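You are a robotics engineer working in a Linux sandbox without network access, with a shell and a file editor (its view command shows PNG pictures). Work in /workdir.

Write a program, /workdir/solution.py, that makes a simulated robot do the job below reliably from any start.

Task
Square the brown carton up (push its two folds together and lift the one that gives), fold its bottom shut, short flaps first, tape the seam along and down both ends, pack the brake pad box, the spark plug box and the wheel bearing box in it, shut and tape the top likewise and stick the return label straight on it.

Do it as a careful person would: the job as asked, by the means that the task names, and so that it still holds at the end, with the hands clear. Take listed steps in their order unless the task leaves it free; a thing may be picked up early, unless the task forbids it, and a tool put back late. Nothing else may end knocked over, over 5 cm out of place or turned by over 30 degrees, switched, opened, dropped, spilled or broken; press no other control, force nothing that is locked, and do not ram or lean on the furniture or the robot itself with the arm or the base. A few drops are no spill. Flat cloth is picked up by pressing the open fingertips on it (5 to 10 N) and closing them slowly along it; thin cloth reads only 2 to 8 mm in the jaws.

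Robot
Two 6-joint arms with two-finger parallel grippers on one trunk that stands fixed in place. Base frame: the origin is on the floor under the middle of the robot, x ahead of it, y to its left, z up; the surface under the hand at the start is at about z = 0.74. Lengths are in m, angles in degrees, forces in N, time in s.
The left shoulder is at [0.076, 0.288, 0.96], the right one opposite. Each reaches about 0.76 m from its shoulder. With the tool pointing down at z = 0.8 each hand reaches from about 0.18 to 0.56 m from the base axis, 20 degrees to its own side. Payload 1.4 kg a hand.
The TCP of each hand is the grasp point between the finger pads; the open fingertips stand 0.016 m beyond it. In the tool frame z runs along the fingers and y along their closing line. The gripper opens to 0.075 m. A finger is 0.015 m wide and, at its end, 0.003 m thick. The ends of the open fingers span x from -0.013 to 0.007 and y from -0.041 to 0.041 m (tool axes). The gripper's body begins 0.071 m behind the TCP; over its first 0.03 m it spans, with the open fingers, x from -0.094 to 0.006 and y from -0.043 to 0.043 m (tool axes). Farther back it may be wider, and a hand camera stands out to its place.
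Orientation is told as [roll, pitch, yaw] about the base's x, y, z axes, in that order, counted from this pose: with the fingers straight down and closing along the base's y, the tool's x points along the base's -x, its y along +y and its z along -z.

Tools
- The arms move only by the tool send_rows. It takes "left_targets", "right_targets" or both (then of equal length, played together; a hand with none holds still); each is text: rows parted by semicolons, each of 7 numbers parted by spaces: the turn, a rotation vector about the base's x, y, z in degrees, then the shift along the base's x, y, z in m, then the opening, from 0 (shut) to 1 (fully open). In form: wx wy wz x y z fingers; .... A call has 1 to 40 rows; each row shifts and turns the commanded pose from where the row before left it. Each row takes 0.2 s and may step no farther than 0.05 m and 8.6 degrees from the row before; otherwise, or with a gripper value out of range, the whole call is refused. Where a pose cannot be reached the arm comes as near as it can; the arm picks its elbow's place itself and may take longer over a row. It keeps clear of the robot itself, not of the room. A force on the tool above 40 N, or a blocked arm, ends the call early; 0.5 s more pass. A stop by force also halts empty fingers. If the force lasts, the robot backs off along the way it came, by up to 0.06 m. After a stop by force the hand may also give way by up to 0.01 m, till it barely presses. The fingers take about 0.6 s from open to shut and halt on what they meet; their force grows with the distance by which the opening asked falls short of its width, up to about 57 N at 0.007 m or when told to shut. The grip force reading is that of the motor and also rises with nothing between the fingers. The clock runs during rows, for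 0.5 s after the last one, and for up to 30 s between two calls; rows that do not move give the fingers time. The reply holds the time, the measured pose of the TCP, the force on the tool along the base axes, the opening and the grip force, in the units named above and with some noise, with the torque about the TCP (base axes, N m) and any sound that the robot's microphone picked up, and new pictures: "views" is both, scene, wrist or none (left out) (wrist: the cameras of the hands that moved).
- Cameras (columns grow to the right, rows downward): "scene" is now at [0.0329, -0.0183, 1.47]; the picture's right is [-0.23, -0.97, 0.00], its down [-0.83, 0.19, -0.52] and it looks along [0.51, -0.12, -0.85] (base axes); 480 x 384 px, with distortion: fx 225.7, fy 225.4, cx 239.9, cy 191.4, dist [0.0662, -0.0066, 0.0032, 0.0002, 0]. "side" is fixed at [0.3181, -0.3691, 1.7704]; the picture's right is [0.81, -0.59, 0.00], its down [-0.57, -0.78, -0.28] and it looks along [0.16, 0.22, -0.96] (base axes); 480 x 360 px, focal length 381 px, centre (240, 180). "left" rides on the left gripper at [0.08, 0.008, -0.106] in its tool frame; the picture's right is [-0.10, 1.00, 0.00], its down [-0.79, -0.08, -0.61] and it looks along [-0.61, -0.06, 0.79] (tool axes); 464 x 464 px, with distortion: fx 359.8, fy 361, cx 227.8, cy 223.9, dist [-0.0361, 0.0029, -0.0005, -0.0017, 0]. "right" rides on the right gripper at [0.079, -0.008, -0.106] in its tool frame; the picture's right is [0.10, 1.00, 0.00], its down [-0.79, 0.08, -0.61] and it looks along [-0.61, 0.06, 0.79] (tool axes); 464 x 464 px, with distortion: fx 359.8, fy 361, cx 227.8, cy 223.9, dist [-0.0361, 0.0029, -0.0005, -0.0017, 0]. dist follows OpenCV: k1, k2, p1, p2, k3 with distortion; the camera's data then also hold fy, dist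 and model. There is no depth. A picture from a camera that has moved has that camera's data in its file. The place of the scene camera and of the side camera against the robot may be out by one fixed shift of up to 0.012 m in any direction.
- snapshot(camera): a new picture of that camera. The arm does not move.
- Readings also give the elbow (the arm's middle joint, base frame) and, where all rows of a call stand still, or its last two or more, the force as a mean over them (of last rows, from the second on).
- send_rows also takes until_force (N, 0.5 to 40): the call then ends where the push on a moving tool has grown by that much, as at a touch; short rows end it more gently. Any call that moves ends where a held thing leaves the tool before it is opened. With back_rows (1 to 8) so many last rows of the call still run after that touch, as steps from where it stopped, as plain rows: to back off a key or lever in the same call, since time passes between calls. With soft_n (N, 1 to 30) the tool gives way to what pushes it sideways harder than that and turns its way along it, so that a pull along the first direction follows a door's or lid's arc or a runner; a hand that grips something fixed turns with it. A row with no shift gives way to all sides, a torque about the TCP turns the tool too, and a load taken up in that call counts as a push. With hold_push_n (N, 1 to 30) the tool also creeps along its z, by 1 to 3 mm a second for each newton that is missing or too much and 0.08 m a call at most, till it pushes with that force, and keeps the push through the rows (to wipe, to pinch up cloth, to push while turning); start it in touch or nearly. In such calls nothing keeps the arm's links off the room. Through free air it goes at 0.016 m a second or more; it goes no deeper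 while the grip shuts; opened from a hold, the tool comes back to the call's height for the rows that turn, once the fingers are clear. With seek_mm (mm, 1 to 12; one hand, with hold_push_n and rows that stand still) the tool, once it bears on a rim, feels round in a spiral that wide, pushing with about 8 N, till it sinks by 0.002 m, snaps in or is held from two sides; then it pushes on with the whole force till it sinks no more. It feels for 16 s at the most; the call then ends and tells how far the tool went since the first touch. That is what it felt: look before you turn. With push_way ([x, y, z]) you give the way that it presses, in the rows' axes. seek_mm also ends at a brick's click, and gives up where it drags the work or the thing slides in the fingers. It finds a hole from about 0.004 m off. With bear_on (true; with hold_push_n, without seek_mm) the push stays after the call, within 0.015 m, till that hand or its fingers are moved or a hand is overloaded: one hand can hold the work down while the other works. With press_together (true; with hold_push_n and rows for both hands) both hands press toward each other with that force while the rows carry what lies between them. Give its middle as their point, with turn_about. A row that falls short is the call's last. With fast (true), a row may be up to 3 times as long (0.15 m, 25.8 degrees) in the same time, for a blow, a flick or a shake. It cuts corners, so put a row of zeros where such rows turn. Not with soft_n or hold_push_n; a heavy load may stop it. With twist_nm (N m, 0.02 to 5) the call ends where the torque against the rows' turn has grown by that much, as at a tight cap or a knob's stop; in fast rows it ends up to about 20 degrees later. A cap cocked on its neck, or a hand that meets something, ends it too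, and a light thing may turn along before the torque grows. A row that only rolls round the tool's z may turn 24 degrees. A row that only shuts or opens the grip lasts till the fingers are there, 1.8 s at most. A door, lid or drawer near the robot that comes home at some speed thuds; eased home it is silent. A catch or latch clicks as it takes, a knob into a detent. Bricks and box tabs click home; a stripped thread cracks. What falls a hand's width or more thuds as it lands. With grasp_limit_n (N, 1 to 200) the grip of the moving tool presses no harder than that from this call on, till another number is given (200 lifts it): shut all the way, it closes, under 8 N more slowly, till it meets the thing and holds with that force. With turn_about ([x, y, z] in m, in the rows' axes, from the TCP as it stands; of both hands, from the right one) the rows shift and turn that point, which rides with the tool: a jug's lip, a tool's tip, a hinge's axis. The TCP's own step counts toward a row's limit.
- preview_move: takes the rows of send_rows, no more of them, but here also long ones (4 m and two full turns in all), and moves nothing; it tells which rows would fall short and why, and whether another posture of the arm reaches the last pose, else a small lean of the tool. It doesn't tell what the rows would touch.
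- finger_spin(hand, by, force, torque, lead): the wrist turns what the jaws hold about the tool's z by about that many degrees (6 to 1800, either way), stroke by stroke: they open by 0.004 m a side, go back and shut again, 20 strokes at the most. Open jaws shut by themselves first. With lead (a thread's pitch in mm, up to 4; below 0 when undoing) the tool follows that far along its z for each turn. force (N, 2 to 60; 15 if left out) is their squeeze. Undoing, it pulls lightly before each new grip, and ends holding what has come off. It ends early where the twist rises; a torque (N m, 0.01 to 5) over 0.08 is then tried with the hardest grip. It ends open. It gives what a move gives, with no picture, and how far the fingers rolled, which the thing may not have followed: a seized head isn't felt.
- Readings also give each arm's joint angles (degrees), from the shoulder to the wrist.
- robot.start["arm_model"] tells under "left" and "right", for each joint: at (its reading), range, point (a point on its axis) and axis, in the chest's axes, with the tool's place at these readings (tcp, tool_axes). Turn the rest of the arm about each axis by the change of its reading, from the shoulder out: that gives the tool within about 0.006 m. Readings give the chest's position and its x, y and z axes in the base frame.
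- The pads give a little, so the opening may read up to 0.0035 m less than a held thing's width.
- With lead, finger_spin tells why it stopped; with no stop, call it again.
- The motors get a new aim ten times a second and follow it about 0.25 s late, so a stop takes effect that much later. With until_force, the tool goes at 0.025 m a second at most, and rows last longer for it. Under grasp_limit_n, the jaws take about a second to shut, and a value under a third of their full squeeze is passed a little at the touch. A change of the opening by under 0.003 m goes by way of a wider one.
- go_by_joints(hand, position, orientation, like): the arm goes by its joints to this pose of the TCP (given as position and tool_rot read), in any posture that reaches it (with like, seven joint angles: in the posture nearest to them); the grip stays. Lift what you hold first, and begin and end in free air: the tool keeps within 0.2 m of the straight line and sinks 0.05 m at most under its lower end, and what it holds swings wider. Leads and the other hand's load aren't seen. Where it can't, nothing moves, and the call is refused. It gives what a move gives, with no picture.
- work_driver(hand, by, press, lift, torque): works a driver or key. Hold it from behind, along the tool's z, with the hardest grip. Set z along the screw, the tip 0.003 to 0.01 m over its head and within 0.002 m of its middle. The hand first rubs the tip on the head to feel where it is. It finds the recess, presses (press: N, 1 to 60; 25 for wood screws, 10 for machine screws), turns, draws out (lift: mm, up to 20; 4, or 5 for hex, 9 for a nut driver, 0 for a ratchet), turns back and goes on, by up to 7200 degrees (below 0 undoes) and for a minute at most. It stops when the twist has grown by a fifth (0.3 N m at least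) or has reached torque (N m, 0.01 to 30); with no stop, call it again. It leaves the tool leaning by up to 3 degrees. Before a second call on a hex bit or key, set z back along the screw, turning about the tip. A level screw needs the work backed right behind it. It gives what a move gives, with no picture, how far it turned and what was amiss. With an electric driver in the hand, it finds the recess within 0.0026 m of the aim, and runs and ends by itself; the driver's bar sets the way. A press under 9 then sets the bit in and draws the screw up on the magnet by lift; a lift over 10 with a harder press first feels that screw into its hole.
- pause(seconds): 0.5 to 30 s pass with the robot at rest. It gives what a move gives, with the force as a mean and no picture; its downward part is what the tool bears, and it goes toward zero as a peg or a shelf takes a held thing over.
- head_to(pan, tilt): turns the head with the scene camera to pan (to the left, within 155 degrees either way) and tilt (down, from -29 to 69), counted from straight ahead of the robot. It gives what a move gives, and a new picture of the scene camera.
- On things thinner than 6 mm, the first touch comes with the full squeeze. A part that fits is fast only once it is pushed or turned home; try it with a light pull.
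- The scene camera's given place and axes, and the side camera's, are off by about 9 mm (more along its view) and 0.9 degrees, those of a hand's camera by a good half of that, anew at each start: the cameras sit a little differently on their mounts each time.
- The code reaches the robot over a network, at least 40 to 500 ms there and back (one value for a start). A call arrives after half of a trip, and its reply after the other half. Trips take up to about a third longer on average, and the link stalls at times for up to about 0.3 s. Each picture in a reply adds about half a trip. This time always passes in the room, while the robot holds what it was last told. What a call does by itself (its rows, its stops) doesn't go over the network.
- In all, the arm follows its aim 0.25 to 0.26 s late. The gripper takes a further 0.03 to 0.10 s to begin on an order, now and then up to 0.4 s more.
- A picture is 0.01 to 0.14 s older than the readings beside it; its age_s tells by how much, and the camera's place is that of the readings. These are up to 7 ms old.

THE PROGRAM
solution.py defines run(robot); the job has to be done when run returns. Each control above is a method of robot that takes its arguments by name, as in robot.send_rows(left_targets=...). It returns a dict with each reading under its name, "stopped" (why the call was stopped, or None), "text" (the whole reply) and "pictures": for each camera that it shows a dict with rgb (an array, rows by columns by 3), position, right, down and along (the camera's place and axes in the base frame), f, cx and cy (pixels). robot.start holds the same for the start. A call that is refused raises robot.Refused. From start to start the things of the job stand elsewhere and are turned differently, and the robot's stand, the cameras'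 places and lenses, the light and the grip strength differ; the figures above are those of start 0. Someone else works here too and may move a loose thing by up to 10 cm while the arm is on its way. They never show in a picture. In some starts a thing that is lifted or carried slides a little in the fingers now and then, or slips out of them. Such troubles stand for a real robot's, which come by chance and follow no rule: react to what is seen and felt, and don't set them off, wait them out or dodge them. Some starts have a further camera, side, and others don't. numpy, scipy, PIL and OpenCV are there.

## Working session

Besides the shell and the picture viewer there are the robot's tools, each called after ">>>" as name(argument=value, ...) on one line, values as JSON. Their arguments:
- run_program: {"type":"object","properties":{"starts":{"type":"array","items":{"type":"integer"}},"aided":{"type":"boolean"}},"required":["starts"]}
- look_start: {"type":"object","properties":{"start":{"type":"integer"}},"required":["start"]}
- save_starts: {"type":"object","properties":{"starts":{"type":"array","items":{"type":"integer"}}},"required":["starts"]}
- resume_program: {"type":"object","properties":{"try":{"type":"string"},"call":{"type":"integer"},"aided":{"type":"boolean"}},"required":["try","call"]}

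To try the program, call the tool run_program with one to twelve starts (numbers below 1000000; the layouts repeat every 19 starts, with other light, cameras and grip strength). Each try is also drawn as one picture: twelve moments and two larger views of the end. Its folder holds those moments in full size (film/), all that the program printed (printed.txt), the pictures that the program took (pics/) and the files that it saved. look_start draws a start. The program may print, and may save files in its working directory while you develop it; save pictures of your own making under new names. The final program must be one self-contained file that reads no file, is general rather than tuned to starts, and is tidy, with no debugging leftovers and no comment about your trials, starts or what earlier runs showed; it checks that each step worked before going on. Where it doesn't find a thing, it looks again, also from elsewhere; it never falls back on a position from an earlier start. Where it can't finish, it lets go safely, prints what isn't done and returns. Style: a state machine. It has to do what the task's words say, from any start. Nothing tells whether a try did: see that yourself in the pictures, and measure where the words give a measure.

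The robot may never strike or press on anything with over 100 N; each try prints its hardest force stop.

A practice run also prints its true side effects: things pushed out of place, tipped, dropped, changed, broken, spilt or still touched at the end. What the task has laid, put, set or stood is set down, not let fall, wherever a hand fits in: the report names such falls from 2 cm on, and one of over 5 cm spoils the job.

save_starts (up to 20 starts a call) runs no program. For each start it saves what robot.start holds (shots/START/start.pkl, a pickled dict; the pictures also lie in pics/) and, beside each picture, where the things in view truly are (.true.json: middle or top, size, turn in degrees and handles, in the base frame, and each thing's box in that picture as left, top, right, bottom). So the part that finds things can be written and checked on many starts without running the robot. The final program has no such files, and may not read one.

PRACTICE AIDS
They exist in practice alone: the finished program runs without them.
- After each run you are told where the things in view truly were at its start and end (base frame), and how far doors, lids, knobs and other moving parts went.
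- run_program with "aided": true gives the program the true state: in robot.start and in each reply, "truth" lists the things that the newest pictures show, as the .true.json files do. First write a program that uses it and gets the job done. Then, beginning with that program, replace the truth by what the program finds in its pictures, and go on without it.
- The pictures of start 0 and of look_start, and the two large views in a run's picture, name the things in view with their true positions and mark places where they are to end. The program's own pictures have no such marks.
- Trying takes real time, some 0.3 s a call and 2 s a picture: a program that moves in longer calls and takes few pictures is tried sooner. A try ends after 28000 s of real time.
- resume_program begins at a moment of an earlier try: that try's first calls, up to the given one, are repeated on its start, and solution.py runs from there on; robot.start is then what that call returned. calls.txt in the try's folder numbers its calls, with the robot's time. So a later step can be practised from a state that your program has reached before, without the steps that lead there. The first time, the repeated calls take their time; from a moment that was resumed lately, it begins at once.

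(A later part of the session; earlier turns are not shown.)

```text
truly, at the start (base frame, m): brown carton middle [0.366, -0.155, 0.742], turned -63.0 degrees; brake pad box middle [0.253, 0.168, 0.757], turned 168.0 degrees; brown carton inside top [0.327, -0.175, 0.828], turned -63.0 degrees; spark plug box middle [0.25, 0.041, 0.753], turned 7.0 degrees; wheel bearing box middle [0.393, 0.299, 0.752], turned -56.0 degrees; return label middle [0.388, 0.151, 0.815], turned -119.0 degrees; brown carton left wall middle [0.35, -0.123, 0.749], turned to 2.0 degrees (shut 90.0, open 0.0); brown carton left bottom flap middle [0.27, -0.164, 0.749], turned to 0.0 degrees (shut 90.0, open 0.0); brown carton front bottom flap middle [0.283, -0.197, 0.742], turned to 0.0 degrees (shut 90.0, open 0.0); brown carton left top flap middle [0.43, -0.082, 0.749], turned to 0.0 degrees (shut 90.0, open 0.0); brown carton front top flap middle [0.45, -0.112, 0.742], turned to 0.0 degrees (shut 90.0, open 0.0); label feeder middle [0.411, 0.138, 0.777], turned -119.0 degrees; brown carton back wall middle [0.444, -0.306, 0.752], turned to 178.0 degrees (shut 90.0, open 0.0); brown carton back bottom flap middle [0.36, -0.349, 0.752], turned to 0.0 degrees (shut 90.0, open 0.0); brown carton back top flap middle [0.527, -0.263, 0.752], turned to 0.0 degrees (shut 90.0, open 0.0)
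truly, at the end (base frame, m): brown carton middle [0.366, -0.155, 0.742], turned -63.0 degrees; brake pad box middle [0.25, 0.182, 0.757], turned 166.0 degrees; brown carton inside top [0.327, -0.175, 0.828], turned -63.0 degrees; spark plug box middle [0.265, 0.321, 0.753], turned 67.0 degrees; wheel bearing box middle [0.393, 0.299, 0.752], turned -56.0 degrees; return label middle [0.388, 0.151, 0.815], turned -119.0 degrees; red tape gun middle [0.395, -0.55, 0.769], turned -2.0 degrees; brown carton back bottom flap middle [0.36, -0.349, 0.752], turned to 0.0 degrees (shut 90.0, open 0.0); brown carton back wall middle [0.444, -0.306, 0.752], turned to 178.0 degrees (shut 90.0, open 0.0)
truly, parts that move: brown carton left wall turns from 90 (shut) to 0 (open) degrees: 2 at the start, 2 to 2 on the way, 2 at the end; brown carton left bottom flap turns from 90 (shut) to 0 (open) degrees: 0 at the start, 0 to 0 on the way, 0 at the end; brown carton front bottom flap turns from 90 (shut) to 0 (open) degrees: 0 at the start, 0 to 0 on the way, 0 at the end; brown carton left top flap turns from 90 (shut) to 0 (open) degrees: 0 at the start, 0 to 0 on the way, 0 at the end; brown carton front top flap turns from 90 (shut) to 0 (open) degrees: 0 at the start, 0 to 0 on the way, 0 at the end; brown carton back wall turns from 90 (shut) to 0 (open) degrees: 178 at the start, 178 to 178 on the way, 178 at the end; brown carton back bottom flap turns from 90 (shut) to 0 (open) degrees: 0 at the start, 0 to 0 on the way, 0 at the end; brown carton back top flap turns from 90 (shut) to 0 (open) degrees: 0 at the start, 0 to 0 on the way, 0 at the end
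## 0 survey
   calibrated 16 1.0 1.4 0
   vs|feeder [-5 -6] -0|spark [-4 -3] -2|brake [-1 -4] 2|bearing [-4 -9] 1|gun [-8 -1] 0|blank [-6 -3] 0
## 42 clear
   loosen [0.246 0.038 0.766] [-0.    -0.035  0.   ] 0.6950000000000001
   miss 1 [[1.0, -8.0]]
   miss 2 [[2.0, -11.0]]
   miss 3 [[1.0, -8.0]]
   miss 4 [[-2.0, -5.0]]
Trouble in clear: the spark box is not seen ['clear:1595', 'free_box:1999', 'box:1128'].
## 55 recover
## 61 clear
   close spark box 1.0 -0.001
   aside spark [0.26  0.32  0.753] 0.9
   loosen [0.252 0.164 0.774] [-0.    -0.035  0.   ] -0.35799521263124856
   miss 1 [[-1.0, -7.0]]
   miss 2 [[-0.0, -9.0]]
   miss 3 [[1.0, -8.0]]
   miss 4 [[1.0, -6.0]]
Trouble in clear: the brake box is not seen ['clear:1595', 'free_box:1999', 'box:1128'].
## 94 recover
## 100 clear
   loosen [0.251 0.149 0.774] [0.   0.06 0.  ] 0.387566173820413
   miss 1 [[-1.0, 13.0]]
   miss 2 [[-2.0, 15.0]]
   miss 3 [[-2.0, 13.0]]
   miss 4 [[-1.0, 7.0]]
   miss 4 [[-1.0, 7.0]]
   miss 4 [[-0.0, 3.0]]
Trouble in clear: the brake box is not seen ['clear:1595', 'free_box:1999', 'box:1128'].
## 114 recover
## 120 clear
   loosen [0.251 0.198 0.774] [-0.    -0.035  0.   ] -0.02948583314323762
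   miss 1 [[-2.0, -7.0]]
   miss 2 [[-0.0, -11.0]]
   miss 3 [[0.0, -12.0]]
   miss 4 [[1.0, -6.0]]
   miss 4 [[1.0, -6.0]]
Trouble in clear: the brake box is not seen ['clear:1595', 'free_box:1999', 'box:1128'].
## 133 recover
## 139 clear

start 5: the program ran to its end; ended at 277 s after 145 calls; force stops 0; side effects: none; picture: runs/100_start5/film.png
truly, at the start (base frame, m): brown carton middle [0.475, -0.131, 0.742], turned -92.0 degrees; brake pad box middle [0.388, 0.066, 0.757], turned -92.0 degrees; brown carton inside top [0.43, -0.13, 0.828], turned -92.0 degrees; spark plug box middle [0.406, 0.234, 0.753], turned 169.0 degrees; wheel bearing box middle [0.521, 0.213, 0.752], turned 134.0 degrees; return label middle [0.48, 0.088, 0.815], turned -105.0 degrees; brown carton left bottom flap middle [0.386, -0.094, 0.749], turned to 0.0 degrees (shut 90.0, open 0.0); brown carton front bottom flap middle [0.381, -0.129, 0.742], turned to 0.0 degrees (shut 90.0, open 0.0); brown carton left wall middle [0.476, -0.096, 0.749], turned to 2.0 degrees (shut 90.0, open 0.0); brown carton back bottom flap middle [0.376, -0.298, 0.752], turned to 0.0 degrees (shut 90.0, open 0.0); brown carton back wall middle [0.47, -0.301, 0.752], turned to 178.0 degrees (shut 90.0, open 0.0); brown carton left top flap middle [0.566, -0.099, 0.749], turned to 0.0 degrees (shut 90.0, open 0.0); label feeder middle [0.505, 0.081, 0.777], turned -105.0 degrees; brown carton front top flap middle [0.569, -0.134, 0.742], turned to 0.0 degrees (shut 90.0, open 0.0); brown carton back top flap middle [0.564, -0.304, 0.752], turned to 0.0 degrees (shut 90.0, open 0.0)
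truly, at the end (base frame, m): brown carton middle [0.385, -0.238, 0.742], turned -92.0 degrees; brake pad box middle [0.376, 0.103, 0.757], turned -89.0 degrees; brown carton inside top [0.34, -0.236, 0.828], turned -92.0 degrees; spark plug box middle [0.406, 0.234, 0.753], turned 169.0 degrees; wheel bearing box middle [0.521, 0.213, 0.752], turned 134.0 degrees; return label middle [0.48, 0.088, 0.815], turned -105.0 degrees; brown carton right bottom flap middle [0.29, -0.364, 0.828], turned to 0.0 degrees (shut 90.0, open 0.0); brown carton back bottom flap middle [0.29, -0.25, 0.915], turned to 0.0 degrees (shut 90.0, open 0.0); brown carton back wall middle [0.384, -0.254, 0.915], turned to 95.3 degrees (shut 90.0, open 0.0); red tape gun middle [0.437, -0.657, 0.769], turned 36.0 degrees; brown carton back top flap middle [0.478, -0.257, 0.915], turned to 0.0 degrees (shut 90.0, open 0.0); brown carton front bottom flap middle [0.291, -0.235, 0.742], turned to 1.0 degrees (shut 90.0, open 0.0)
truly, parts that move: brown carton left bottom flap turns from 90 (shut) to 0 (open) degrees: 0 at the start, 0 to 0 on the way, 0 at the end; brown carton front bottom flap turns from 90 (shut) to 0 (open) degrees: 0 at the start, 0 to 1.1 on the way, 1 at the end; brown carton left wall turns from 90 (shut) to 0 (open) degrees: 2 at the start, 2 to 135 on the way, 84.7 at the end; brown carton back bottom flap turns from 90 (shut) to 0 (open) degrees: 0 at the start, 0 to 0 on the way, 0 at the end; brown carton back wall turns from 90 (shut) to 0 (open) degrees: 178 at the start, 45 to 178 on the way, 95.3 at the end; brown carton left top flap turns from 90 (shut) to 0 (open) degrees: 0 at the start, 0 to 0 on the way, 0 at the end; brown carton front top flap turns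 from 90 (shut) to 0 (open) degrees: 0 at the start, 0 to 0 on the way, 0 at the end; brown carton back top flap turns from 90 (shut) to 0 (open) degrees: 0 at the start, 0 to 0 on the way, 0 at the end
## 0 survey
   calibrated 16 1.0 2.4 0
   vs|feeder [-9  0] -0|spark [-9  1] -1|brake [-5  1] 0|bearing [-8  1] 0|gun [-7  3] -1|blank [-9  0] 1
## 42 clear
   rest [ 0.45 -0.62  0.77] 34.99999999999999 0.77
   close tape gun 1.0 -0.001
   in hand [ 0.0059  0.0004  1.2474 -0.3532] 0.57
   loosen [0.383 0.067 0.774] [-0.017  0.03   0.   ] 0.6950000000000001
   miss 1 [[-4.0, 5.0]]
   miss 2 [[-8.0, 12.0]]
   miss 3 [[-5.0, 8.0]]
   miss 4 [[-2.0, 6.0]]
Trouble in clear: the brake box is not seen ['clear:1595', 'free_box:1999', 'box:1128'].
## 71 recover
## 77 clear
   loosen [0.37  0.085 0.774] [0.    0.035 0.   ] 0.6950000000000001
   miss 1 [[1.0, 5.0]]
   miss 2 [[1.0, 10.0]]
   miss 3 [[1.0, 9.0]]
   miss 4 [[1.0, 7.0]]
   miss 4 [[1.0, 7.0]]
   miss 4 [[1.0, 6.0]]
Trouble in clear: the brake box is not seen ['clear:1595', 'free_box:1999', 'box:1128'].
## 91 recover
## 97 clear
## 97 straighten
   drag [ 0.465 -0.216] 1 -> [ 0.37 -0.28] 1 0.013
   miss 1 [[-13.0, -9.0], [-14.0, -8.0]]
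   miss 2 [[-15.0, -9.0], [-15.0, -8.0]]
   miss 3 [[-6.0, -4.0], [-12.0, -4.0]]
   miss 4 [[-4.0, -2.0], [-12.0, -3.0]]
   miss 5 [[-2.0, -2.0], [-11.0, -3.0]]
   miss 6 [[-0.0, -1.0], [-7.0, -2.0]]
   miss 6 [[-0.0, -1.0], [-7.0, -1.0]]
   miss 6 [[1.0, -1.0], [-5.0, -1.0]]
## 115 square
## 131 stand_up
   pinch ('left', 3, 30, 0.02, 18) 0.82
left [0.17 0.55 1.02] [66. -3. 84. 84. -2. -6.] room 16.0 gap 0.171 52 own 0.171
left [ 0.2047 -0.212   0.9193] [-91.  42.  86.  -9.  55. -57.] room 25.0 gap 0.001 27 own 0.003
Trouble in stand_up: a move was cut short: stopped in row 36 (left hand): the arm was blocked (arm near the other arm); the commanded pose is now the measured one ['travel:421', 'follow:2325', 'follow:311'].
## 132 recover
   K 138 [ 377 -246] 88 [0 0 0 0] | true [ 385 -238] -92 rw 85 bw 95
## 138 stand_up
   pinch ('left', 3, 30, 0.02, 18) 0.82
left [0.17 0.55 1.02] [66. -3. 84. 84. -2. -6.] room 16.0 gap 0.171 52 own 0.171
left [ 0.2047 -0.212   0.9193] [-91.  42.  86.  -9.  55. -57.] room 25.0 gap 0.001 27 own 0.003
Trouble in stand_up: a move was cut short: out of reach ['travel:421', 'follow:2325', 'follow:311'].
## 139 recover
   K 145 [ 377 -246] 88 [0 0 0 0] | true [ 385 -238] -92 rw 85 bw 95
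## 145 stand_up

start 7: the program ran to its end; ended at 423 s after 224 calls; force stops 0; side effects: none; picture: runs/100_start7/film.png
truly, at the start (base frame, m): brown carton middle [0.422, -0.237, 0.742], turned -1.0 degrees; brake pad box middle [0.333, 0.076, 0.757], turned -160.0 degrees; brown carton inside top [0.421, -0.282, 0.828], turned -1.0 degrees; spark plug box middle [0.406, -0.046, 0.753], turned -172.0 degrees; wheel bearing box middle [0.523, 0.172, 0.752], turned -165.0 degrees; return label middle [0.578, -0.013, 0.815], turned -103.0 degrees; brown carton left wall middle [0.387, -0.236, 0.749], turned to 2.0 degrees (shut 90.0, open 0.0); brown carton left bottom flap middle [0.385, -0.326, 0.749], turned to 0.0 degrees (shut 90.0, open 0.0); brown carton front bottom flap middle [0.42, -0.331, 0.742], turned to 0.0 degrees (shut 90.0, open 0.0); brown carton left top flap middle [0.389, -0.147, 0.749], turned to 0.0 degrees (shut 90.0, open 0.0); brown carton front top flap middle [0.424, -0.143, 0.742], turned to 0.0 degrees (shut 90.0, open 0.0); brown carton back wall middle [0.592, -0.241, 0.752], turned to 178.0 degrees (shut 90.0, open 0.0); brown carton back bottom flap middle [0.59, -0.335, 0.752], turned to 0.0 degrees (shut 90.0, open 0.0); brown carton back top flap middle [0.594, -0.147, 0.752], turned to 0.0 degrees (shut 90.0, open 0.0); red tape gun middle [0.484, -0.561, 0.769], turned -15.0 degrees; label feeder middle [0.603, -0.019, 0.777], turned -103.0 degrees
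truly, at the end (base frame, m): brown carton middle [0.391, 0.007, 0.862], turned -109.0 degrees; brake pad box middle [0.402, 0.11, 0.757], turned -160.0 degrees; brown carton inside top [0.446, -0.012, 0.941], turned -109.0 degrees; spark plug box middle [0.365, 0.211, 0.753], turned -171.0 degrees; wheel bearing box middle [0.523, 0.172, 0.752], turned -165.0 degrees; return label middle [0.578, -0.013, 0.815], turned -103.0 degrees; red tape gun middle [0.408, -0.667, 0.769], turned 33.0 degrees
truly, parts that move: brown carton left wall turns from 90 (shut) to 0 (open) degrees: 2 at the start, 2 to 135 on the way, 85.3 at the end; brown carton left bottom flap turns from 90 (shut) to 0 (open) degrees: 0 at the start, 0 to 0.3 on the way, 0.3 at the end; brown carton front bottom flap turns from 90 (shut) to 0 (open) degrees: 0 at the start, 0 to 2.5 on the way, 1.1 at the end; brown carton left top flap turns from 90 (shut) to 0 (open) degrees: 0 at the start, 0 to 9.9 on the way, 1.3 at the end; brown carton front top flap turns from 90 (shut) to 0 (open) degrees: 0 at the start, 0 to 3.2 on the way, 2.1 at the end; brown carton back wall turns from 90 (shut) to 0 (open) degrees: 178 at the start, 45 to 178 on the way, 94.7 at the end; brown carton back bottom flap turns from 90 (shut) to 0 (open) degrees: 0 at the start, -13 to 1.1 on the way, 0.9 at the end; brown carton back top flap turns from 90 (shut) to 0 (open) degrees: 0 at the start, -5.8 to 0.5 on the way, -1.2 at the end
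## 0 survey
   calibrated 16 1.0 1.4 0
   vs|feeder [2 9] 1|spark [1 6] 6|brake [3 5] 2|bearing [-1  6] -3|gun [ 9 13] 1|blank [6 7] 1
## 42 clear
   rest [ 0.45 -0.62  0.77] 34.99999999999999 0.83
   close tape gun 0.97 -0.004
   in hand [ 0.0011 -0.001   0.6146  0.1151] 0.57
   close spark box 1.0 -0.002
   aside spark [0.36  0.22  0.752] 0.9
Trouble in clear: the spark box is not seen ['clear:1595', 'free_box:1999', 'box:1128'].
## 80 recover
## 86 clear
   close brake box 1.0 -0.006
   aside brake [0.4   0.12  0.754] 0.68
## 107 straighten
   drag [ 0.514 -0.23 ] -90 -> [ 0.38 -0.23] -32 0.079
   miss 1 [[-9.0, 2.0], [-24.0, -1.0]]
   miss 2 [[-7.0, 0.0], [-16.0, -2.0]]
   miss 3 [[-2.0, 0.0], [-12.0, -1.0]]
   miss 4 [[-1.0, 1.0], [-7.0, -0.0]]
   miss 5 [[-3.0, 0.0], [-10.0, -1.0]]
   miss 6 [[-1.0, 1.0], [-3.0, -1.0]]
   drag [ 0.38  -0.227] -62 -> [ 0.38 -0.21] -32 0.08
   miss 1 [[8.0, 4.0], [-9.0, 2.0]]
   miss 2 [[17.0, 7.0], [-16.0, 2.0]]
   miss 3 [[9.0, 2.0], [-15.0, 2.0]]
   miss 4 [[3.0, -1.0], [-12.0, 0.0]]
   miss 5 [[1.0, -3.0], [-8.0, -1.0]]
   miss 6 [[1.0, -3.0], [-6.0, -0.0]]
   drag [ 0.381 -0.214] -36 -> [ 0.38 -0.21] -32 0.08
   miss 1 [[8.0, 2.0], [-8.0, 0.0]]
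   miss 2 [[16.0, 3.0], [-16.0, -1.0]]
   miss 3 [[7.0, -1.0], [-13.0, -1.0]]
   miss 4 [[1.0, -2.0], [-12.0, 0.0]]
   miss 5 [[-3.0, -2.0], [-11.0, 1.0]]
   miss 6 [[-5.0, -1.0], [-9.0, 2.0]]
   miss 6 [[-5.0, -1.0], [-8.0, 2.0]]
   miss 6 [[-5.0, -0.0], [-8.0, 1.0]]
   miss 6 [[-5.0, 0.0], [-5.0, 1.0]]
   drag [ 0.384 -0.215] -8 -> [ 0.38 -0.21] -8 0.032
   miss 1 [[2.0, 1.0], [-3.0, 1.0]]
   miss 2 [[4.0, 2.0], [-6.0, 1.0]]
   miss 3 [[5.0, 2.0], [-8.0, 2.0]]
   miss 4 [[6.0, 3.0], [-10.0, 2.0]]
   miss 5 [[8.0, 3.0], [-12.0, 3.0]]
   miss 6 [[4.0, 1.0], [-11.0, 2.0]]
   miss 6 [[3.0, 1.0], [-10.0, 2.0]]
   miss 6 [[1.0, 0.0], [-9.0, 1.0]]
   miss 6 [[1.0, 0.0], [-8.0, 1.0]]
## 177 square
## 193 stand_up
   pinch ('left', 3, 30, 0.02, 18) 0.82
Trouble in stand_up: the label feeder is not seen ['see_carton:1355', 'overview:1344', 'feeder:1107'].
## 206 recover
Trouble in recover: the label feeder is not seen ['see_carton:1355', 'overview:1344', 'feeder:1107'].
Trouble in recover: the label feeder is not seen ['see_carton:1355', 'overview:1344', 'feeder:1107'].
Trouble in recover: the label feeder is not seen ['see_carton:1355', 'overview:1344', 'feeder:1107'].

start 11: the program ran to its end; ended at 1044 s after 517 calls; force stops 0; side effects: none; picture: runs/100_start11/film.png
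truly, at the start (base frame, m): brown carton middle [0.372, -0.117, 0.742], turned -89.0 degrees; brake pad box middle [0.197, 0.098, 0.757], turned -157.0 degrees; brown carton inside top [0.328, -0.117, 0.828], turned -89.0 degrees; spark plug box middle [0.346, 0.095, 0.753], turned -60.0 degrees; wheel bearing box middle [0.341, 0.212, 0.752], turned 74.0 degrees; return label middle [0.494, 0.134, 0.815], turned -94.0 degrees; brown carton left bottom flap middle [0.282, -0.083, 0.749], turned to 0.0 degrees (shut 90.0, open 0.0); brown carton front bottom flap middle [0.278, -0.118, 0.742], turned to 0.0 degrees (shut 90.0, open 0.0); brown carton left wall middle [0.372, -0.081, 0.749], turned to 2.0 degrees (shut 90.0, open 0.0); brown carton left top flap middle [0.462, -0.08, 0.749], turned to 0.0 degrees (shut 90.0, open 0.0); brown carton front top flap middle [0.466, -0.115, 0.742], turned to 0.0 degrees (shut 90.0, open 0.0); brown carton back bottom flap middle [0.282, -0.288, 0.752], turned to 0.0 degrees (shut 90.0, open 0.0); brown carton back wall middle [0.375, -0.286, 0.752], turned to 178.0 degrees (shut 90.0, open 0.0); label feeder middle [0.519, 0.132, 0.777], turned -94.0 degrees; brown carton back top flap middle [0.469, -0.285, 0.752], turned to 0.0 degrees (shut 90.0, open 0.0); leaflet middle [0.646, -0.281, 0.873], turned -88.0 degrees
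truly, at the end (base frame, m): brake pad box middle [0.392, -0.267, 0.764], turned 124.0 degrees; spark plug box middle [0.461, -0.223, 0.76], turned -55.0 degrees; wheel bearing box middle [0.399, -0.263, 0.793], turned 32.0 degrees; return label middle [0.494, 0.134, 0.815], turned -94.0 degrees; brown carton back top flap middle [0.338, -0.238, 0.87], turned to 51.9 degrees (shut 90.0, open 0.0); brown carton back wall middle [0.31, -0.257, 0.792], turned to 89.9 degrees (shut 90.0, open 0.0); brown carton right top flap middle [0.426, -0.275, 0.841], turned to 87.3 degrees (shut 90.0, open 0.0); red tape gun middle [0.472, -0.703, 0.769], turned 42.0 degrees
truly, parts that move: brown carton left bottom flap turns from 90 (shut) to 0 (open) degrees: 0 at the start, 0 to 172 on the way, 89.7 at the end; brown carton front bottom flap turns from 90 (shut) to 0 (open) degrees: 0 at the start, -1 to 90.6 on the way, 90 at the end; brown carton left wall turns from 90 (shut) to 0 (open) degrees: 2 at the start, 2 to 135 on the way, 90.1 at the end; brown carton left top flap turns from 90 (shut) to 0 (open) degrees: 0 at the start, 0 to 172 on the way, 93.7 at the end; brown carton front top flap turns from 90 (shut) to 0 (open) degrees: 0 at the start, -13.5 to 86.4 on the way, 45.1 at the end; brown carton back bottom flap turns from 90 (shut) to 0 (open) degrees: 0 at the start, -13.3 to 90.5 on the way, 90 at the end; brown carton back wall turns from 90 (shut) to 0 (open) degrees: 178 at the start, 45 to 178 on the way, 89.9 at the end; brown carton back top flap turns from 90 (shut) to 0 (open) degrees: 0 at the start, -0.5 to 90.3 on the way, 51.9 at the end
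ape
   K 293 [ 373 -204] 125 [90 90 90 90] | true [ 302 -251] -56 fbf 90
   tape [1. 1. 1.]
## 298 turn_over
   clasp 0.8 [(array([-0.91, -0.  , -0.42]), 0.65), (array([ 0.57, -0.71, -0.41]), 0)] [0. 0. 0.]
   K 310 [ 383 -156] 90 [90 90 90 90] | true [ 297 -155] -91 rw 90 rbf 93 fbf 90
   clasp 0.25 [(array([-0.81,  0.51,  0.29]), 0), (array([0.71, 0.61, 0.35]), 0)] [ -0. -24.   0.]
   K 322 [ 376 -151] 93 [0 0 0 0] | true [ 377 -150] -87 rw 90
   pinch ('left', 3, 30, 0.02, 18) 0.82
left [0.17 0.55 1.02] [66. -3. 84. 84. -2. -6.] room 18.0 gap 0.171 52 own 0.171
left [ 0.2013 -0.1318  0.9193] [-93.  30. 104. -12.  60. -51.] room 20.0 gap 0.003 25 own 0.003
   K 335 [394 -97] 91 [ 1  3 -4  4] | true [479 -95] -89 
## 335 pack
   pack spark [-2.52 -1.27 -0.02  0.62]
   close spark box 1.0 -0.005
   K 360 [394 -97] 91 [ 1  3 -4  4] | true [479 -95] -89 
   pack brake [-2.52 -1.27 -0.06  0.04]
   close brake box 1.0 -0.005
>371 thud Trouble in pack: a move was cut short: stopped in row 12 (left hand): the held thing left the tool; the commanded pose is now the measured one ['travel:421', 'follow:2325', 'follow:311'].
## 371 recover
   K 377 [394 -97] 91 [ 1  3 -3  4] | true [479 -95] -89 
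## 377 pack
   pack brake [-2.52 -1.27 -0.05  0.05]
   close brake box 1.0 -0.008
   K 402 [394 -97] 91 [ 1  2 -4  4] | true [479 -95] -89 
   pack bearing [-2.57 -1.32 -0.07  1.  ]
   close bearing box 1.0 -0.004
   K 426 [394 -97] 91 [ 1  3 -4  4] | true [479 -95] -89 
## 426 fold_short
   clasp 1.4 [(array([-0.84, -0.09, -0.54]), 0.65), (array([ 0.75, -0.  , -0.66]), 0.65)] [0. 0. 0.]
   K 438 [ 384 -128] 84 [ 2  2 -5  4] | true [ 468 -136] -96 rw 90
   K 450 [ 384 -128] 84 [104  60  -2   4] | true [ 468 -136] -96 rw 90 rtf 60
## 450 fold_long
   clasp 0.8 [(array([-0.81, -0.45, -0.38]), 0), (array([ 0.75, -0.  , -0.66]), 0.65)] [0. 0. 0.]
   K 462 [ 370 -189] 63 [104  60  -2   6] | true [ 442 -226] -117 rtf 60 rw 90 rbf 90
   K 488 [ 368 -189] 63 [92 91 62 65] | true [ 442 -226] -117 rw 90 rtf 87 rbf 90 ftf 45 btf 52
## 488 take_gun
   clasp 0.36 [(array([-0.47, -0.15, -0.87]), 0), (array([ 0.47, -0.15, -0.87]), 0)] [0. 0. 0.]
   K 500 [ 382 -213] 125 [92 92 55 59] | true [ 455 -162] -56 btf 52 bw 90 rtf 87 rw 90
   close tape gun 0.91 0.001
## 510 tape
Trouble in tape: a move was cut short: stopped in row 13 (right hand): the held thing left the tool; the commanded pose is now the measured one ['travel:421', 'follow:2325', 'follow:311'].
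## 511 recover
## 517 take_gun

start 13: the program ran to its end; ended at 515 s after 262 calls; force stops 0; side effects: none; picture: runs/100_start13/film.png
truly, at the start (base frame, m): brown carton middle [0.474, -0.173, 0.742], turned -99.0 degrees; brake pad box middle [0.399, 0.035, 0.757], turned -98.0 degrees; brown carton inside top [0.429, -0.166, 0.828], turned -99.0 degrees; spark plug box middle [0.55, 0.027, 0.753], turned 85.0 degrees; wheel bearing box middle [0.519, 0.185, 0.752], turned 89.0 degrees; return label middle [0.656, 0.124, 0.815], turned -106.0 degrees; brown carton front bottom flap middle [0.381, -0.159, 0.742], turned to 0.0 degrees (shut 90.0, open 0.0); brown carton left bottom flap middle [0.39, -0.125, 0.749], turned to 0.0 degrees (shut 90.0, open 0.0); brown carton back bottom flap middle [0.355, -0.327, 0.752], turned to 0.0 degrees (shut 90.0, open 0.0); brown carton left wall middle [0.479, -0.138, 0.749], turned to 2.0 degrees (shut 90.0, open 0.0); brown carton back wall middle [0.448, -0.341, 0.752], turned to 178.0 degrees (shut 90.0, open 0.0); brown carton left top flap middle [0.568, -0.152, 0.749], turned to 0.0 degrees (shut 90.0, open 0.0); brown carton front top flap middle [0.566, -0.187, 0.742], turned to 0.0 degrees (shut 90.0, open 0.0); brown carton back top flap middle [0.54, -0.355, 0.752], turned to 0.0 degrees (shut 90.0, open 0.0); yellow filter element middle [0.07, 0.775, 0.769], turned 0.0 degrees
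truly, at the end (base frame, m): brown carton middle [0.33, -0.129, 0.876], turned -119.0 degrees; brake pad box middle [0.381, 0.142, 0.757], turned -97.0 degrees; spark plug box middle [0.601, 0.299, 0.753], turned 115.0 degrees; wheel bearing box middle [0.519, 0.185, 0.752], turned 89.0 degrees; return label middle [0.656, 0.124, 0.815], turned -106.0 degrees; brown carton right bottom flap middle [0.367, -0.242, 0.921], turned to 93.3 degrees (shut 90.0, open 0.0); red tape gun middle [0.507, -0.579, 0.769], turned 11.0 degrees
truly, parts that move: brown carton front bottom flap turns from 90 (shut) to 0 (open) degrees: 0 at the start, -0.9 to 90.5 on the way, 53.4 at the end; brown carton left bottom flap turns from 90 (shut) to 0 (open) degrees: 0 at the start, 0 to 172 on the way, 92.4 at the end; brown carton back bottom flap turns from 90 (shut) to 0 (open) degrees: 0 at the start, -12.4 to 24.9 on the way, 11.6 at the end; brown carton left wall turns from 90 (shut) to 0 (open) degrees: 2 at the start, 2 to 135 on the way, 88.8 at the end; brown carton back wall turns from 90 (shut) to 0 (open) degrees: 178 at the start, 45 to 178 on the way, 91.2 at the end; brown carton left top flap turns from 90 (shut) to 0 (open) degrees: 0 at the start, 0 to 0 on the way, 0 at the end; brown carton front top flap turns from 90 (shut) to 0 (open) degrees: 0 at the start, 0 to 9 on the way, 1.6 at the end; brown carton back top flap turns from 90 (shut) to 0 (open) degrees: 0 at the start, -5.7 to 1.7 on the way, -1.3 at the end
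## 0 survey
   calibrated 16 1.0 1.8 0
   vs|spark [ 2 -2] -1|brake [9 0] -7|bearing [ 4 -2] 0|gun [-3  8] -1|blank [-2  0] 0
## 42 clear
   close brake box 0.82 -0.006
   aside brake [0.38  0.14  0.754] 0.9
Trouble in clear: the brake box is not seen ['clear:1595', 'free_box:1999', 'box:1128'].
## 64 recover
## 70 clear
   loosen [0.552 0.025 0.766] [-0.03   0.017  0.   ] 0.6950000000000001
   miss 1 [[-6.0, 4.0]]
   miss 2 [[-9.0, 5.0]]
   miss 3 [[-6.0, 4.0]]
   miss 4 [[-4.0, 3.0]]
Trouble in clear: the spark box is not seen ['clear:1595', 'free_box:1999', 'box:1128'].
## 82 recover
## 88 clear
   close spark box 1.0 -0.004
   aside spark [0.6   0.3   0.751] 0.87
Trouble in clear: the spark box is not seen ['clear:1595', 'free_box:1999', 'box:1128'].
## 109 recover
## 115 clear
## 115 straighten
   drag [ 0.459 -0.257] 9 -> [ 0.446 -0.2  ] 9 0.038
   miss 1 [[-4.0, 9.0], [0.0, 7.0]]
   miss 2 [[-2.0, 14.0], [-3.0, 13.0]]
   miss 3 [[2.0, 14.0], [-7.0, 13.0]]
   miss 4 [[1.0, 10.0], [-8.0, 10.0]]
   miss 5 [[-0.0, 6.0], [-6.0, 7.0]]
   miss 6 [[-1.0, 4.0], [-4.0, 4.0]]
   miss 6 [[-1.0, 4.0], [-4.0, 4.0]]
## 132 square
## 148 stand_up
   pinch ('left', 3, 40, 0.02, 18) 0.82
   K 161 [ 480 -115] 93 [ 5  0 -3  7] | true [ 390 -114] -86 
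## 161 fold_short
   pinch ('left', 2, 30, 0.02, 0) 1.0
   K 174 [ 462 -119] 86 [ 8  0 -6  8] | true [ 370 -111] -93 rw 83
   pinch ('left', 2, 30, 0.02, 0) 1.0
   K 187 [ 464 -123] 85 [ 8 -1 -6  8] | true [ 374 -112] -95 rw 83
   pinch ('left', 2, 30, 0.02, 0) 1.0
   K 200 [ 443 -126] 84 [ 5  0 -6  8] | true [ 353 -112] -95 rw 83
   K 212 [ 442 -125] 86 [100 104  -3   6] | true [ 351 -117] -94 rbf 93
## 212 fold_long
   clasp 1.4 [(array([-0.91, -0.07, -0.42]), 0.65), (array([ 0.91, -0.  , -0.42]), 0.65)] [0. 0. 0.]
   K 224 [ 431 -180] 64 [100 104   2   7] | true [ 350 -141] -115 rbf 93
Trouble in fold_long: a long flap does not go down ['step:2154', 'fold_long:1767', 'fold:1755'].
## 254 recover
   K 262 [ 406 -173] 59 [104 100  62  14] | true [ 330 -129] -119 rbf 93
## 262 fold_long

start 15: the program ran to its end; ended at 194 s after 134 calls; force stops 0; side effects: none; picture: runs/100_start15/film.png
truly, at the start (base frame, m): brown carton middle [0.536, -0.175, 0.742], turned -102.0 degrees; brake pad box middle [0.536, 0.193, 0.757], turned 5.0 degrees; brown carton inside top [0.492, -0.166, 0.828], turned -102.0 degrees; spark plug box middle [0.423, 0.07, 0.753], turned -63.0 degrees; wheel bearing box middle [0.332, 0.056, 0.752], turned -83.0 degrees; return label middle [0.539, 0.075, 0.815], turned -103.0 degrees; brown carton front bottom flap middle [0.444, -0.157, 0.742], turned to 0.0 degrees (shut 90.0, open 0.0); brown carton left bottom flap middle [0.455, -0.123, 0.749], turned to 0.0 degrees (shut 90.0, open 0.0); brown carton back bottom flap middle [0.41, -0.323, 0.752], turned to 0.0 degrees (shut 90.0, open 0.0); brown carton left wall middle [0.543, -0.141, 0.749], turned to 2.0 degrees (shut 90.0, open 0.0); brown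 carton right bottom flap middle [0.407, -0.358, 0.745], turned to -0.0 degrees (shut 90.0, open 0.0); brown carton back wall middle [0.502, -0.342, 0.752], turned to 178.0 degrees (shut 90.0, open 0.0); label feeder middle [0.565, 0.07, 0.777], turned -103.0 degrees; brown carton left top flap middle [0.631, -0.159, 0.749], turned to 0.0 degrees (shut 90.0, open 0.0); brown carton front top flap middle [0.628, -0.194, 0.742], turned to 0.0 degrees (shut 90.0, open 0.0); brown carton back top flap middle [0.594, -0.361, 0.752], turned to 0.0 degrees (shut 90.0, open 0.0)
truly, at the end (base frame, m): brown carton middle [0.536, -0.175, 0.742], turned -102.0 degrees; brake pad box middle [0.587, 0.215, 0.757], turned 4.0 degrees; brown carton inside top [0.492, -0.166, 0.828], turned -102.0 degrees; spark plug box middle [0.348, 0.201, 0.753], turned -62.0 degrees; wheel bearing box middle [0.444, 0.301, 0.752], turned -82.0 degrees; return label middle [0.539, 0.075, 0.815], turned -103.0 degrees; brown carton right bottom flap middle [0.407, -0.358, 0.745], turned to -0.0 degrees (shut 90.0, open 0.0); brown carton back bottom flap middle [0.41, -0.323, 0.752], turned to 0.0 degrees (shut 90.0, open 0.0); red tape gun middle [0.528, -0.596, 0.769], turned 14.0 degrees
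truly, parts that move: brown carton front bottom flap turns from 90 (shut) to 0 (open) degrees: 0 at the start, 0 to 0 on the way, 0 at the end; brown carton left bottom flap turns from 90 (shut) to 0 (open) degrees: 0 at the start, 0 to 0 on the way, 0 at the end; brown carton back bottom flap turns from 90 (shut) to 0 (open) degrees: 0 at the start, 0 to 0 on the way, 0 at the end; brown carton left wall turns from 90 (shut) to 0 (open) degrees: 2 at the start, 2 to 2 on the way, 2 at the end; brown carton right bottom flap turns from 90 (shut) to 0 (open) degrees: -0 at the start, -0 to -0 on the way, -0 at the end; brown carton back wall turns from 90 (shut) to 0 (open) degrees: 178 at the start, 178 to 178 on the way, 178 at the end; brown carton left top flap turns from 90 (shut) to 0 (open) degrees: 0 at the start, 0 to 0 on the way, 0 at the end; brown carton front top flap turns from 90 (shut) to 0 (open) degrees: 0 at the start, 0 to 0 on the way, 0 at the end
## 0 survey
   calibrated 16 1.0 1.7 0
   vs|feeder [-7 -3] -1|spark [-4 -1] 2|brake [-5 -1] 3|bearing [-3  1] -1|gun [-14  -2] -0|blank [-11  -3] 0
## 42 clear
   close spark box 0.96 -0.001
   aside spark [0.34  0.2   0.752] 0.9
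Trouble in clear: the spark box is not seen ['clear:1595', 'free_box:1999', 'box:1128'].
## 64 recover
## 70 clear
   close bearing box 1.0 -0.002
   aside bearing [0.44  0.3   0.751] 0.9
Trouble in clear: the bearing box is not seen ['clear:1595', 'free_box:1999', 'box:1128'].
## 91 recover
## 97 clear
   loosen [0.531 0.192 0.774] [0.03  0.017 0.   ] 0.6950000000000001
   miss 1 [[7.0, 2.0]]
   miss 2 [[14.0, 5.0]]
   miss 3 [[9.0, 4.0]]
   miss 4 [[3.0, 4.0]]
Trouble in clear: the brake box is not seen ['clear:1595', 'free_box:1999', 'box:1128'].
## 109 recover
## 116 clear
   loosen [0.554 0.202 0.774] [0.03  0.017 0.   ] 0.6950000000000001
   miss 1 [[7.0, 3.0]]
   miss 2 [[14.0, 7.0]]
   miss 3 [[7.0, 5.0]]
   miss 4 [[1.0, 2.0]]
Trouble in clear: the brake box is not seen ['clear:1595', 'free_box:1999', 'box:1128'].
## 128 recover
## 134 clear

start 16: the program ran to its end; ended at 31 s after 35 calls; force stops 0; side effects: none; picture: runs/100_start16/film.png
truly, at the start (base frame, m): brown carton middle [0.298, -0.129, 0.742], turned -89.0 degrees; brake pad box middle [0.262, 0.127, 0.757], turned -100.0 degrees; brown carton inside top [0.254, -0.13, 0.828], turned -89.0 degrees; spark plug box middle [0.351, 0.101, 0.753], turned -76.0 degrees; wheel bearing box middle [0.3, 0.265, 0.752], turned 106.0 degrees; return label middle [0.392, 0.258, 0.815], turned -91.0 degrees; label feeder middle [0.418, 0.257, 0.777], turned -91.0 degrees; brown carton left wall middle [0.298, -0.094, 0.749], turned to 2.0 degrees (shut 90.0, open 0.0); brown carton left top flap middle [0.388, -0.092, 0.749], turned to 0.0 degrees (shut 90.0, open 0.0); brown carton front top flap middle [0.392, -0.127, 0.742], turned to 0.0 degrees (shut 90.0,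 open 0.0); brown carton left bottom flap middle [0.208, -0.096, 0.749], turned to 0.0 degrees (shut 90.0, open 0.0); brown carton front bottom flap middle [0.205, -0.131, 0.742], turned to 0.0 degrees (shut 90.0, open 0.0); brown carton back wall middle [0.302, -0.299, 0.752], turned to 178.0 degrees (shut 90.0, open 0.0); brown carton back top flap middle [0.396, -0.297, 0.752], turned to 0.0 degrees (shut 90.0, open 0.0); brown carton back bottom flap middle [0.208, -0.301, 0.752], turned to 0.0 degrees (shut 90.0, open 0.0); leaflet middle [0.687, -0.126, 0.873], turned -100.0 degrees
truly, at the end (base frame, m): brown carton middle [0.298, -0.129, 0.742], turned -89.0 degrees; brake pad box middle [0.262, 0.127, 0.757], turned -100.0 degrees; brown carton inside top [0.254, -0.13, 0.828], turned -89.0 degrees; spark plug box middle [0.351, 0.101, 0.753], turned -76.0 degrees; wheel bearing box middle [0.3, 0.265, 0.752], turned 106.0 degrees; return label middle [0.392, 0.258, 0.815], turned -91.0 degrees; brown carton back bottom flap middle [0.208, -0.301, 0.752], turned to 0.0 degrees (shut 90.0, open 0.0); brown carton back wall middle [0.302, -0.299, 0.752], turned to 178.0 degrees (shut 90.0, open 0.0); brown carton back top flap middle [0.396, -0.297, 0.752], turned to 0.0 degrees (shut 90.0, open 0.0); red tape gun middle [0.494, -0.519, 0.769], turned 14.0 degrees; label feeder middle [0.418, 0.257, 0.777], turned -91.0 degrees
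truly, parts that move: brown carton left wall turns from 90 (shut) to 0 (open) degrees: 2 at the start, 2 to 2 on the way, 2 at the end; brown carton left top flap turns from 90 (shut) to 0 (open) degrees: 0 at the start, 0 to 0 on the way, 0 at the end; brown carton front top flap turns from 90 (shut) to 0 (open) degrees: 0 at the start, 0 to 0 on the way, 0 at the end; brown carton left bottom flap turns from 90 (shut) to 0 (open) degrees: 0 at the start, 0 to 0 on the way, 0 at the end; brown carton front bottom flap turns from 90 (shut) to 0 (open) degrees: 0 at the start, 0 to 0 on the way, 0 at the end; brown carton back wall turns from 90 (shut) to 0 (open) degrees: 178 at the start, 178 to 178 on the way, 178 at the end; brown carton back top flap turns from 90 (shut) to 0 (open) degrees: 0 at the start, 0 to 0 on the way, 0 at the end; brown carton back bottom flap turns from 90 (shut) to 0 (open) degrees: 0 at the start, 0 to 0 on the way, 0 at the end
## 0 survey
Trouble in survey: the leaflet is not seen ['see_all:2279', 'see_all:1335', 'stand:1097'].
## 6 recover
## 11 survey
Trouble in survey: the leaflet is not seen ['see_all:2279', 'see_all:1335', 'stand:1097'].
## 14 recover
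## 19 survey
Trouble in survey: the leaflet is not seen ['see_all:2279', 'see_all:1335', 'stand:1097'].
## 22 recover
## 27 survey
Trouble in survey: the leaflet is not seen ['see_all:2279', 'see_all:1335', 'stand:1097'].
## 30 recover
## 35 survey

start 18: the program ran to its end; ended at 213 s after 124 calls; force stops 0; side effects: none; picture: runs/100_start18/film.png
truly, at the start (base frame, m): brown carton middle [0.463, -0.12, 0.742], turned -85.0 degrees; brake pad box middle [0.399, 0.042, 0.757], turned 2.0 degrees; brown carton inside top [0.418, -0.124, 0.828], turned -85.0 degrees; spark plug box middle [0.508, 0.119, 0.753], turned -89.0 degrees; wheel bearing box middle [0.5, 0.222, 0.752], turned 119.0 degrees; return label middle [0.592, 0.144, 0.815], turned -93.0 degrees; brown carton left bottom flap middle [0.37, -0.093, 0.749], turned to 0.0 degrees (shut 90.0, open 0.0); brown carton front bottom flap middle [0.369, -0.128, 0.742], turned to 0.0 degrees (shut 90.0, open 0.0); label feeder middle [0.618, 0.142, 0.777], turned -93.0 degrees; brown carton left wall middle [0.46, -0.085, 0.749], turned to 2.0 degrees (shut 90.0, open 0.0); brown carton back bottom flap middle [0.384, -0.298, 0.752], turned to 0.0 degrees (shut 90.0, open 0.0); brown carton left top flap middle [0.549, -0.078, 0.749], turned to 0.0 degrees (shut 90.0, open 0.0); brown carton back wall middle [0.477, -0.289, 0.752], turned to 178.0 degrees (shut 90.0, open 0.0); brown carton front top flap middle [0.556, -0.112, 0.742], turned to 0.0 degrees (shut 90.0, open 0.0); brown carton back top flap middle [0.571, -0.281, 0.752], turned to 0.0 degrees (shut 90.0, open 0.0)
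truly, at the end (base frame, m): brown carton middle [0.463, -0.12, 0.742], turned -85.0 degrees; brake pad box middle [0.386, 0.309, 0.757], turned 2.0 degrees; brown carton inside top [0.418, -0.124, 0.828], turned -85.0 degrees; spark plug box middle [0.485, 0.123, 0.753], turned -90.0 degrees; wheel bearing box middle [0.5, 0.222, 0.752], turned 119.0 degrees; return label middle [0.592, 0.144, 0.815], turned -93.0 degrees; red tape gun middle [0.41, -0.666, 0.769], turned 34.0 degrees; brown carton back bottom flap middle [0.384, -0.298, 0.752], turned to 0.0 degrees (shut 90.0, open 0.0)
truly, parts that move: brown carton left bottom flap turns from 90 (shut) to 0 (open) degrees: 0 at the start, 0 to 0 on the way, 0 at the end; brown carton front bottom flap turns from 90 (shut) to 0 (open) degrees: 0 at the start, 0 to 0 on the way, 0 at the end; brown carton left wall turns from 90 (shut) to 0 (open) degrees: 2 at the start, 2 to 2 on the way, 2 at the end; brown carton back bottom flap turns from 90 (shut) to 0 (open) degrees: 0 at the start, 0 to 0 on the way, 0 at the end; brown carton left top flap turns from 90 (shut) to 0 (open) degrees: 0 at the start, 0 to 0 on the way, 0 at the end; brown carton back wall turns from 90 (shut) to 0 (open) degrees: 178 at the start, 178 to 178 on the way, 178 at the end; brown carton front top flap turns from 90 (shut) to 0 (open) degrees: 0 at the start, 0 to 0 on the way, 0 at the end; brown carton back top flap turns from 90 (shut) to 0 (open) degrees: 0 at the start, 0 to 0 on the way, 0 at the end
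## 0 survey
   calibrated 16 1.0 4.4 0
   vs|feeder [-4  7] 2|spark [1 6] -2|brake [1 5] 2|bearing [-2  4] 0|blank [1 6] 2
## 42 clear
   rest [ 0.45 -0.62  0.77] 34.99999999999999 0.68
   close tape gun 0.98 -0.002
   in hand [-0.0034 -0.0016  0.3478 -0.2829] 0.8
   close brake box 0.98 -0.004
   aside brake [0.38  0.32  0.755] 0.9
   loosen [0.509 0.125 0.766] [-0.035  0.     0.   ] 0.6950000000000001
   miss 1 [[-5.0, 1.0]]
   miss 2 [[-12.0, 2.0]]
   miss 3 [[-10.0, 1.0]]
   miss 4 [[-6.0, -1.0]]
   close spark box 0.26 -0.003
Trouble in clear: the spark box is not where it was ['pick_box:2006', 'box_close_by:1163', 'close_by:1159'].
## 94 recover
## 100 clear
   close spark box 0.25 -0.003
Trouble in clear: the spark box is not where it was ['pick_box:2006', 'box_close_by:1163', 'close_by:1159'].
## 102 recover
## 108 clear
   close spark box 0.26 -0.003
Trouble in clear: the spark box is not where it was ['pick_box:2006', 'box_close_by:1163', 'close_by:1159'].
## 110 recover
## 116 clear
   close spark box 0.25 -0.003
Trouble in clear: the spark box is not where it was ['pick_box:2006', 'box_close_by:1163', 'close_by:1159'].
## 118 recover
## 124 clear
```

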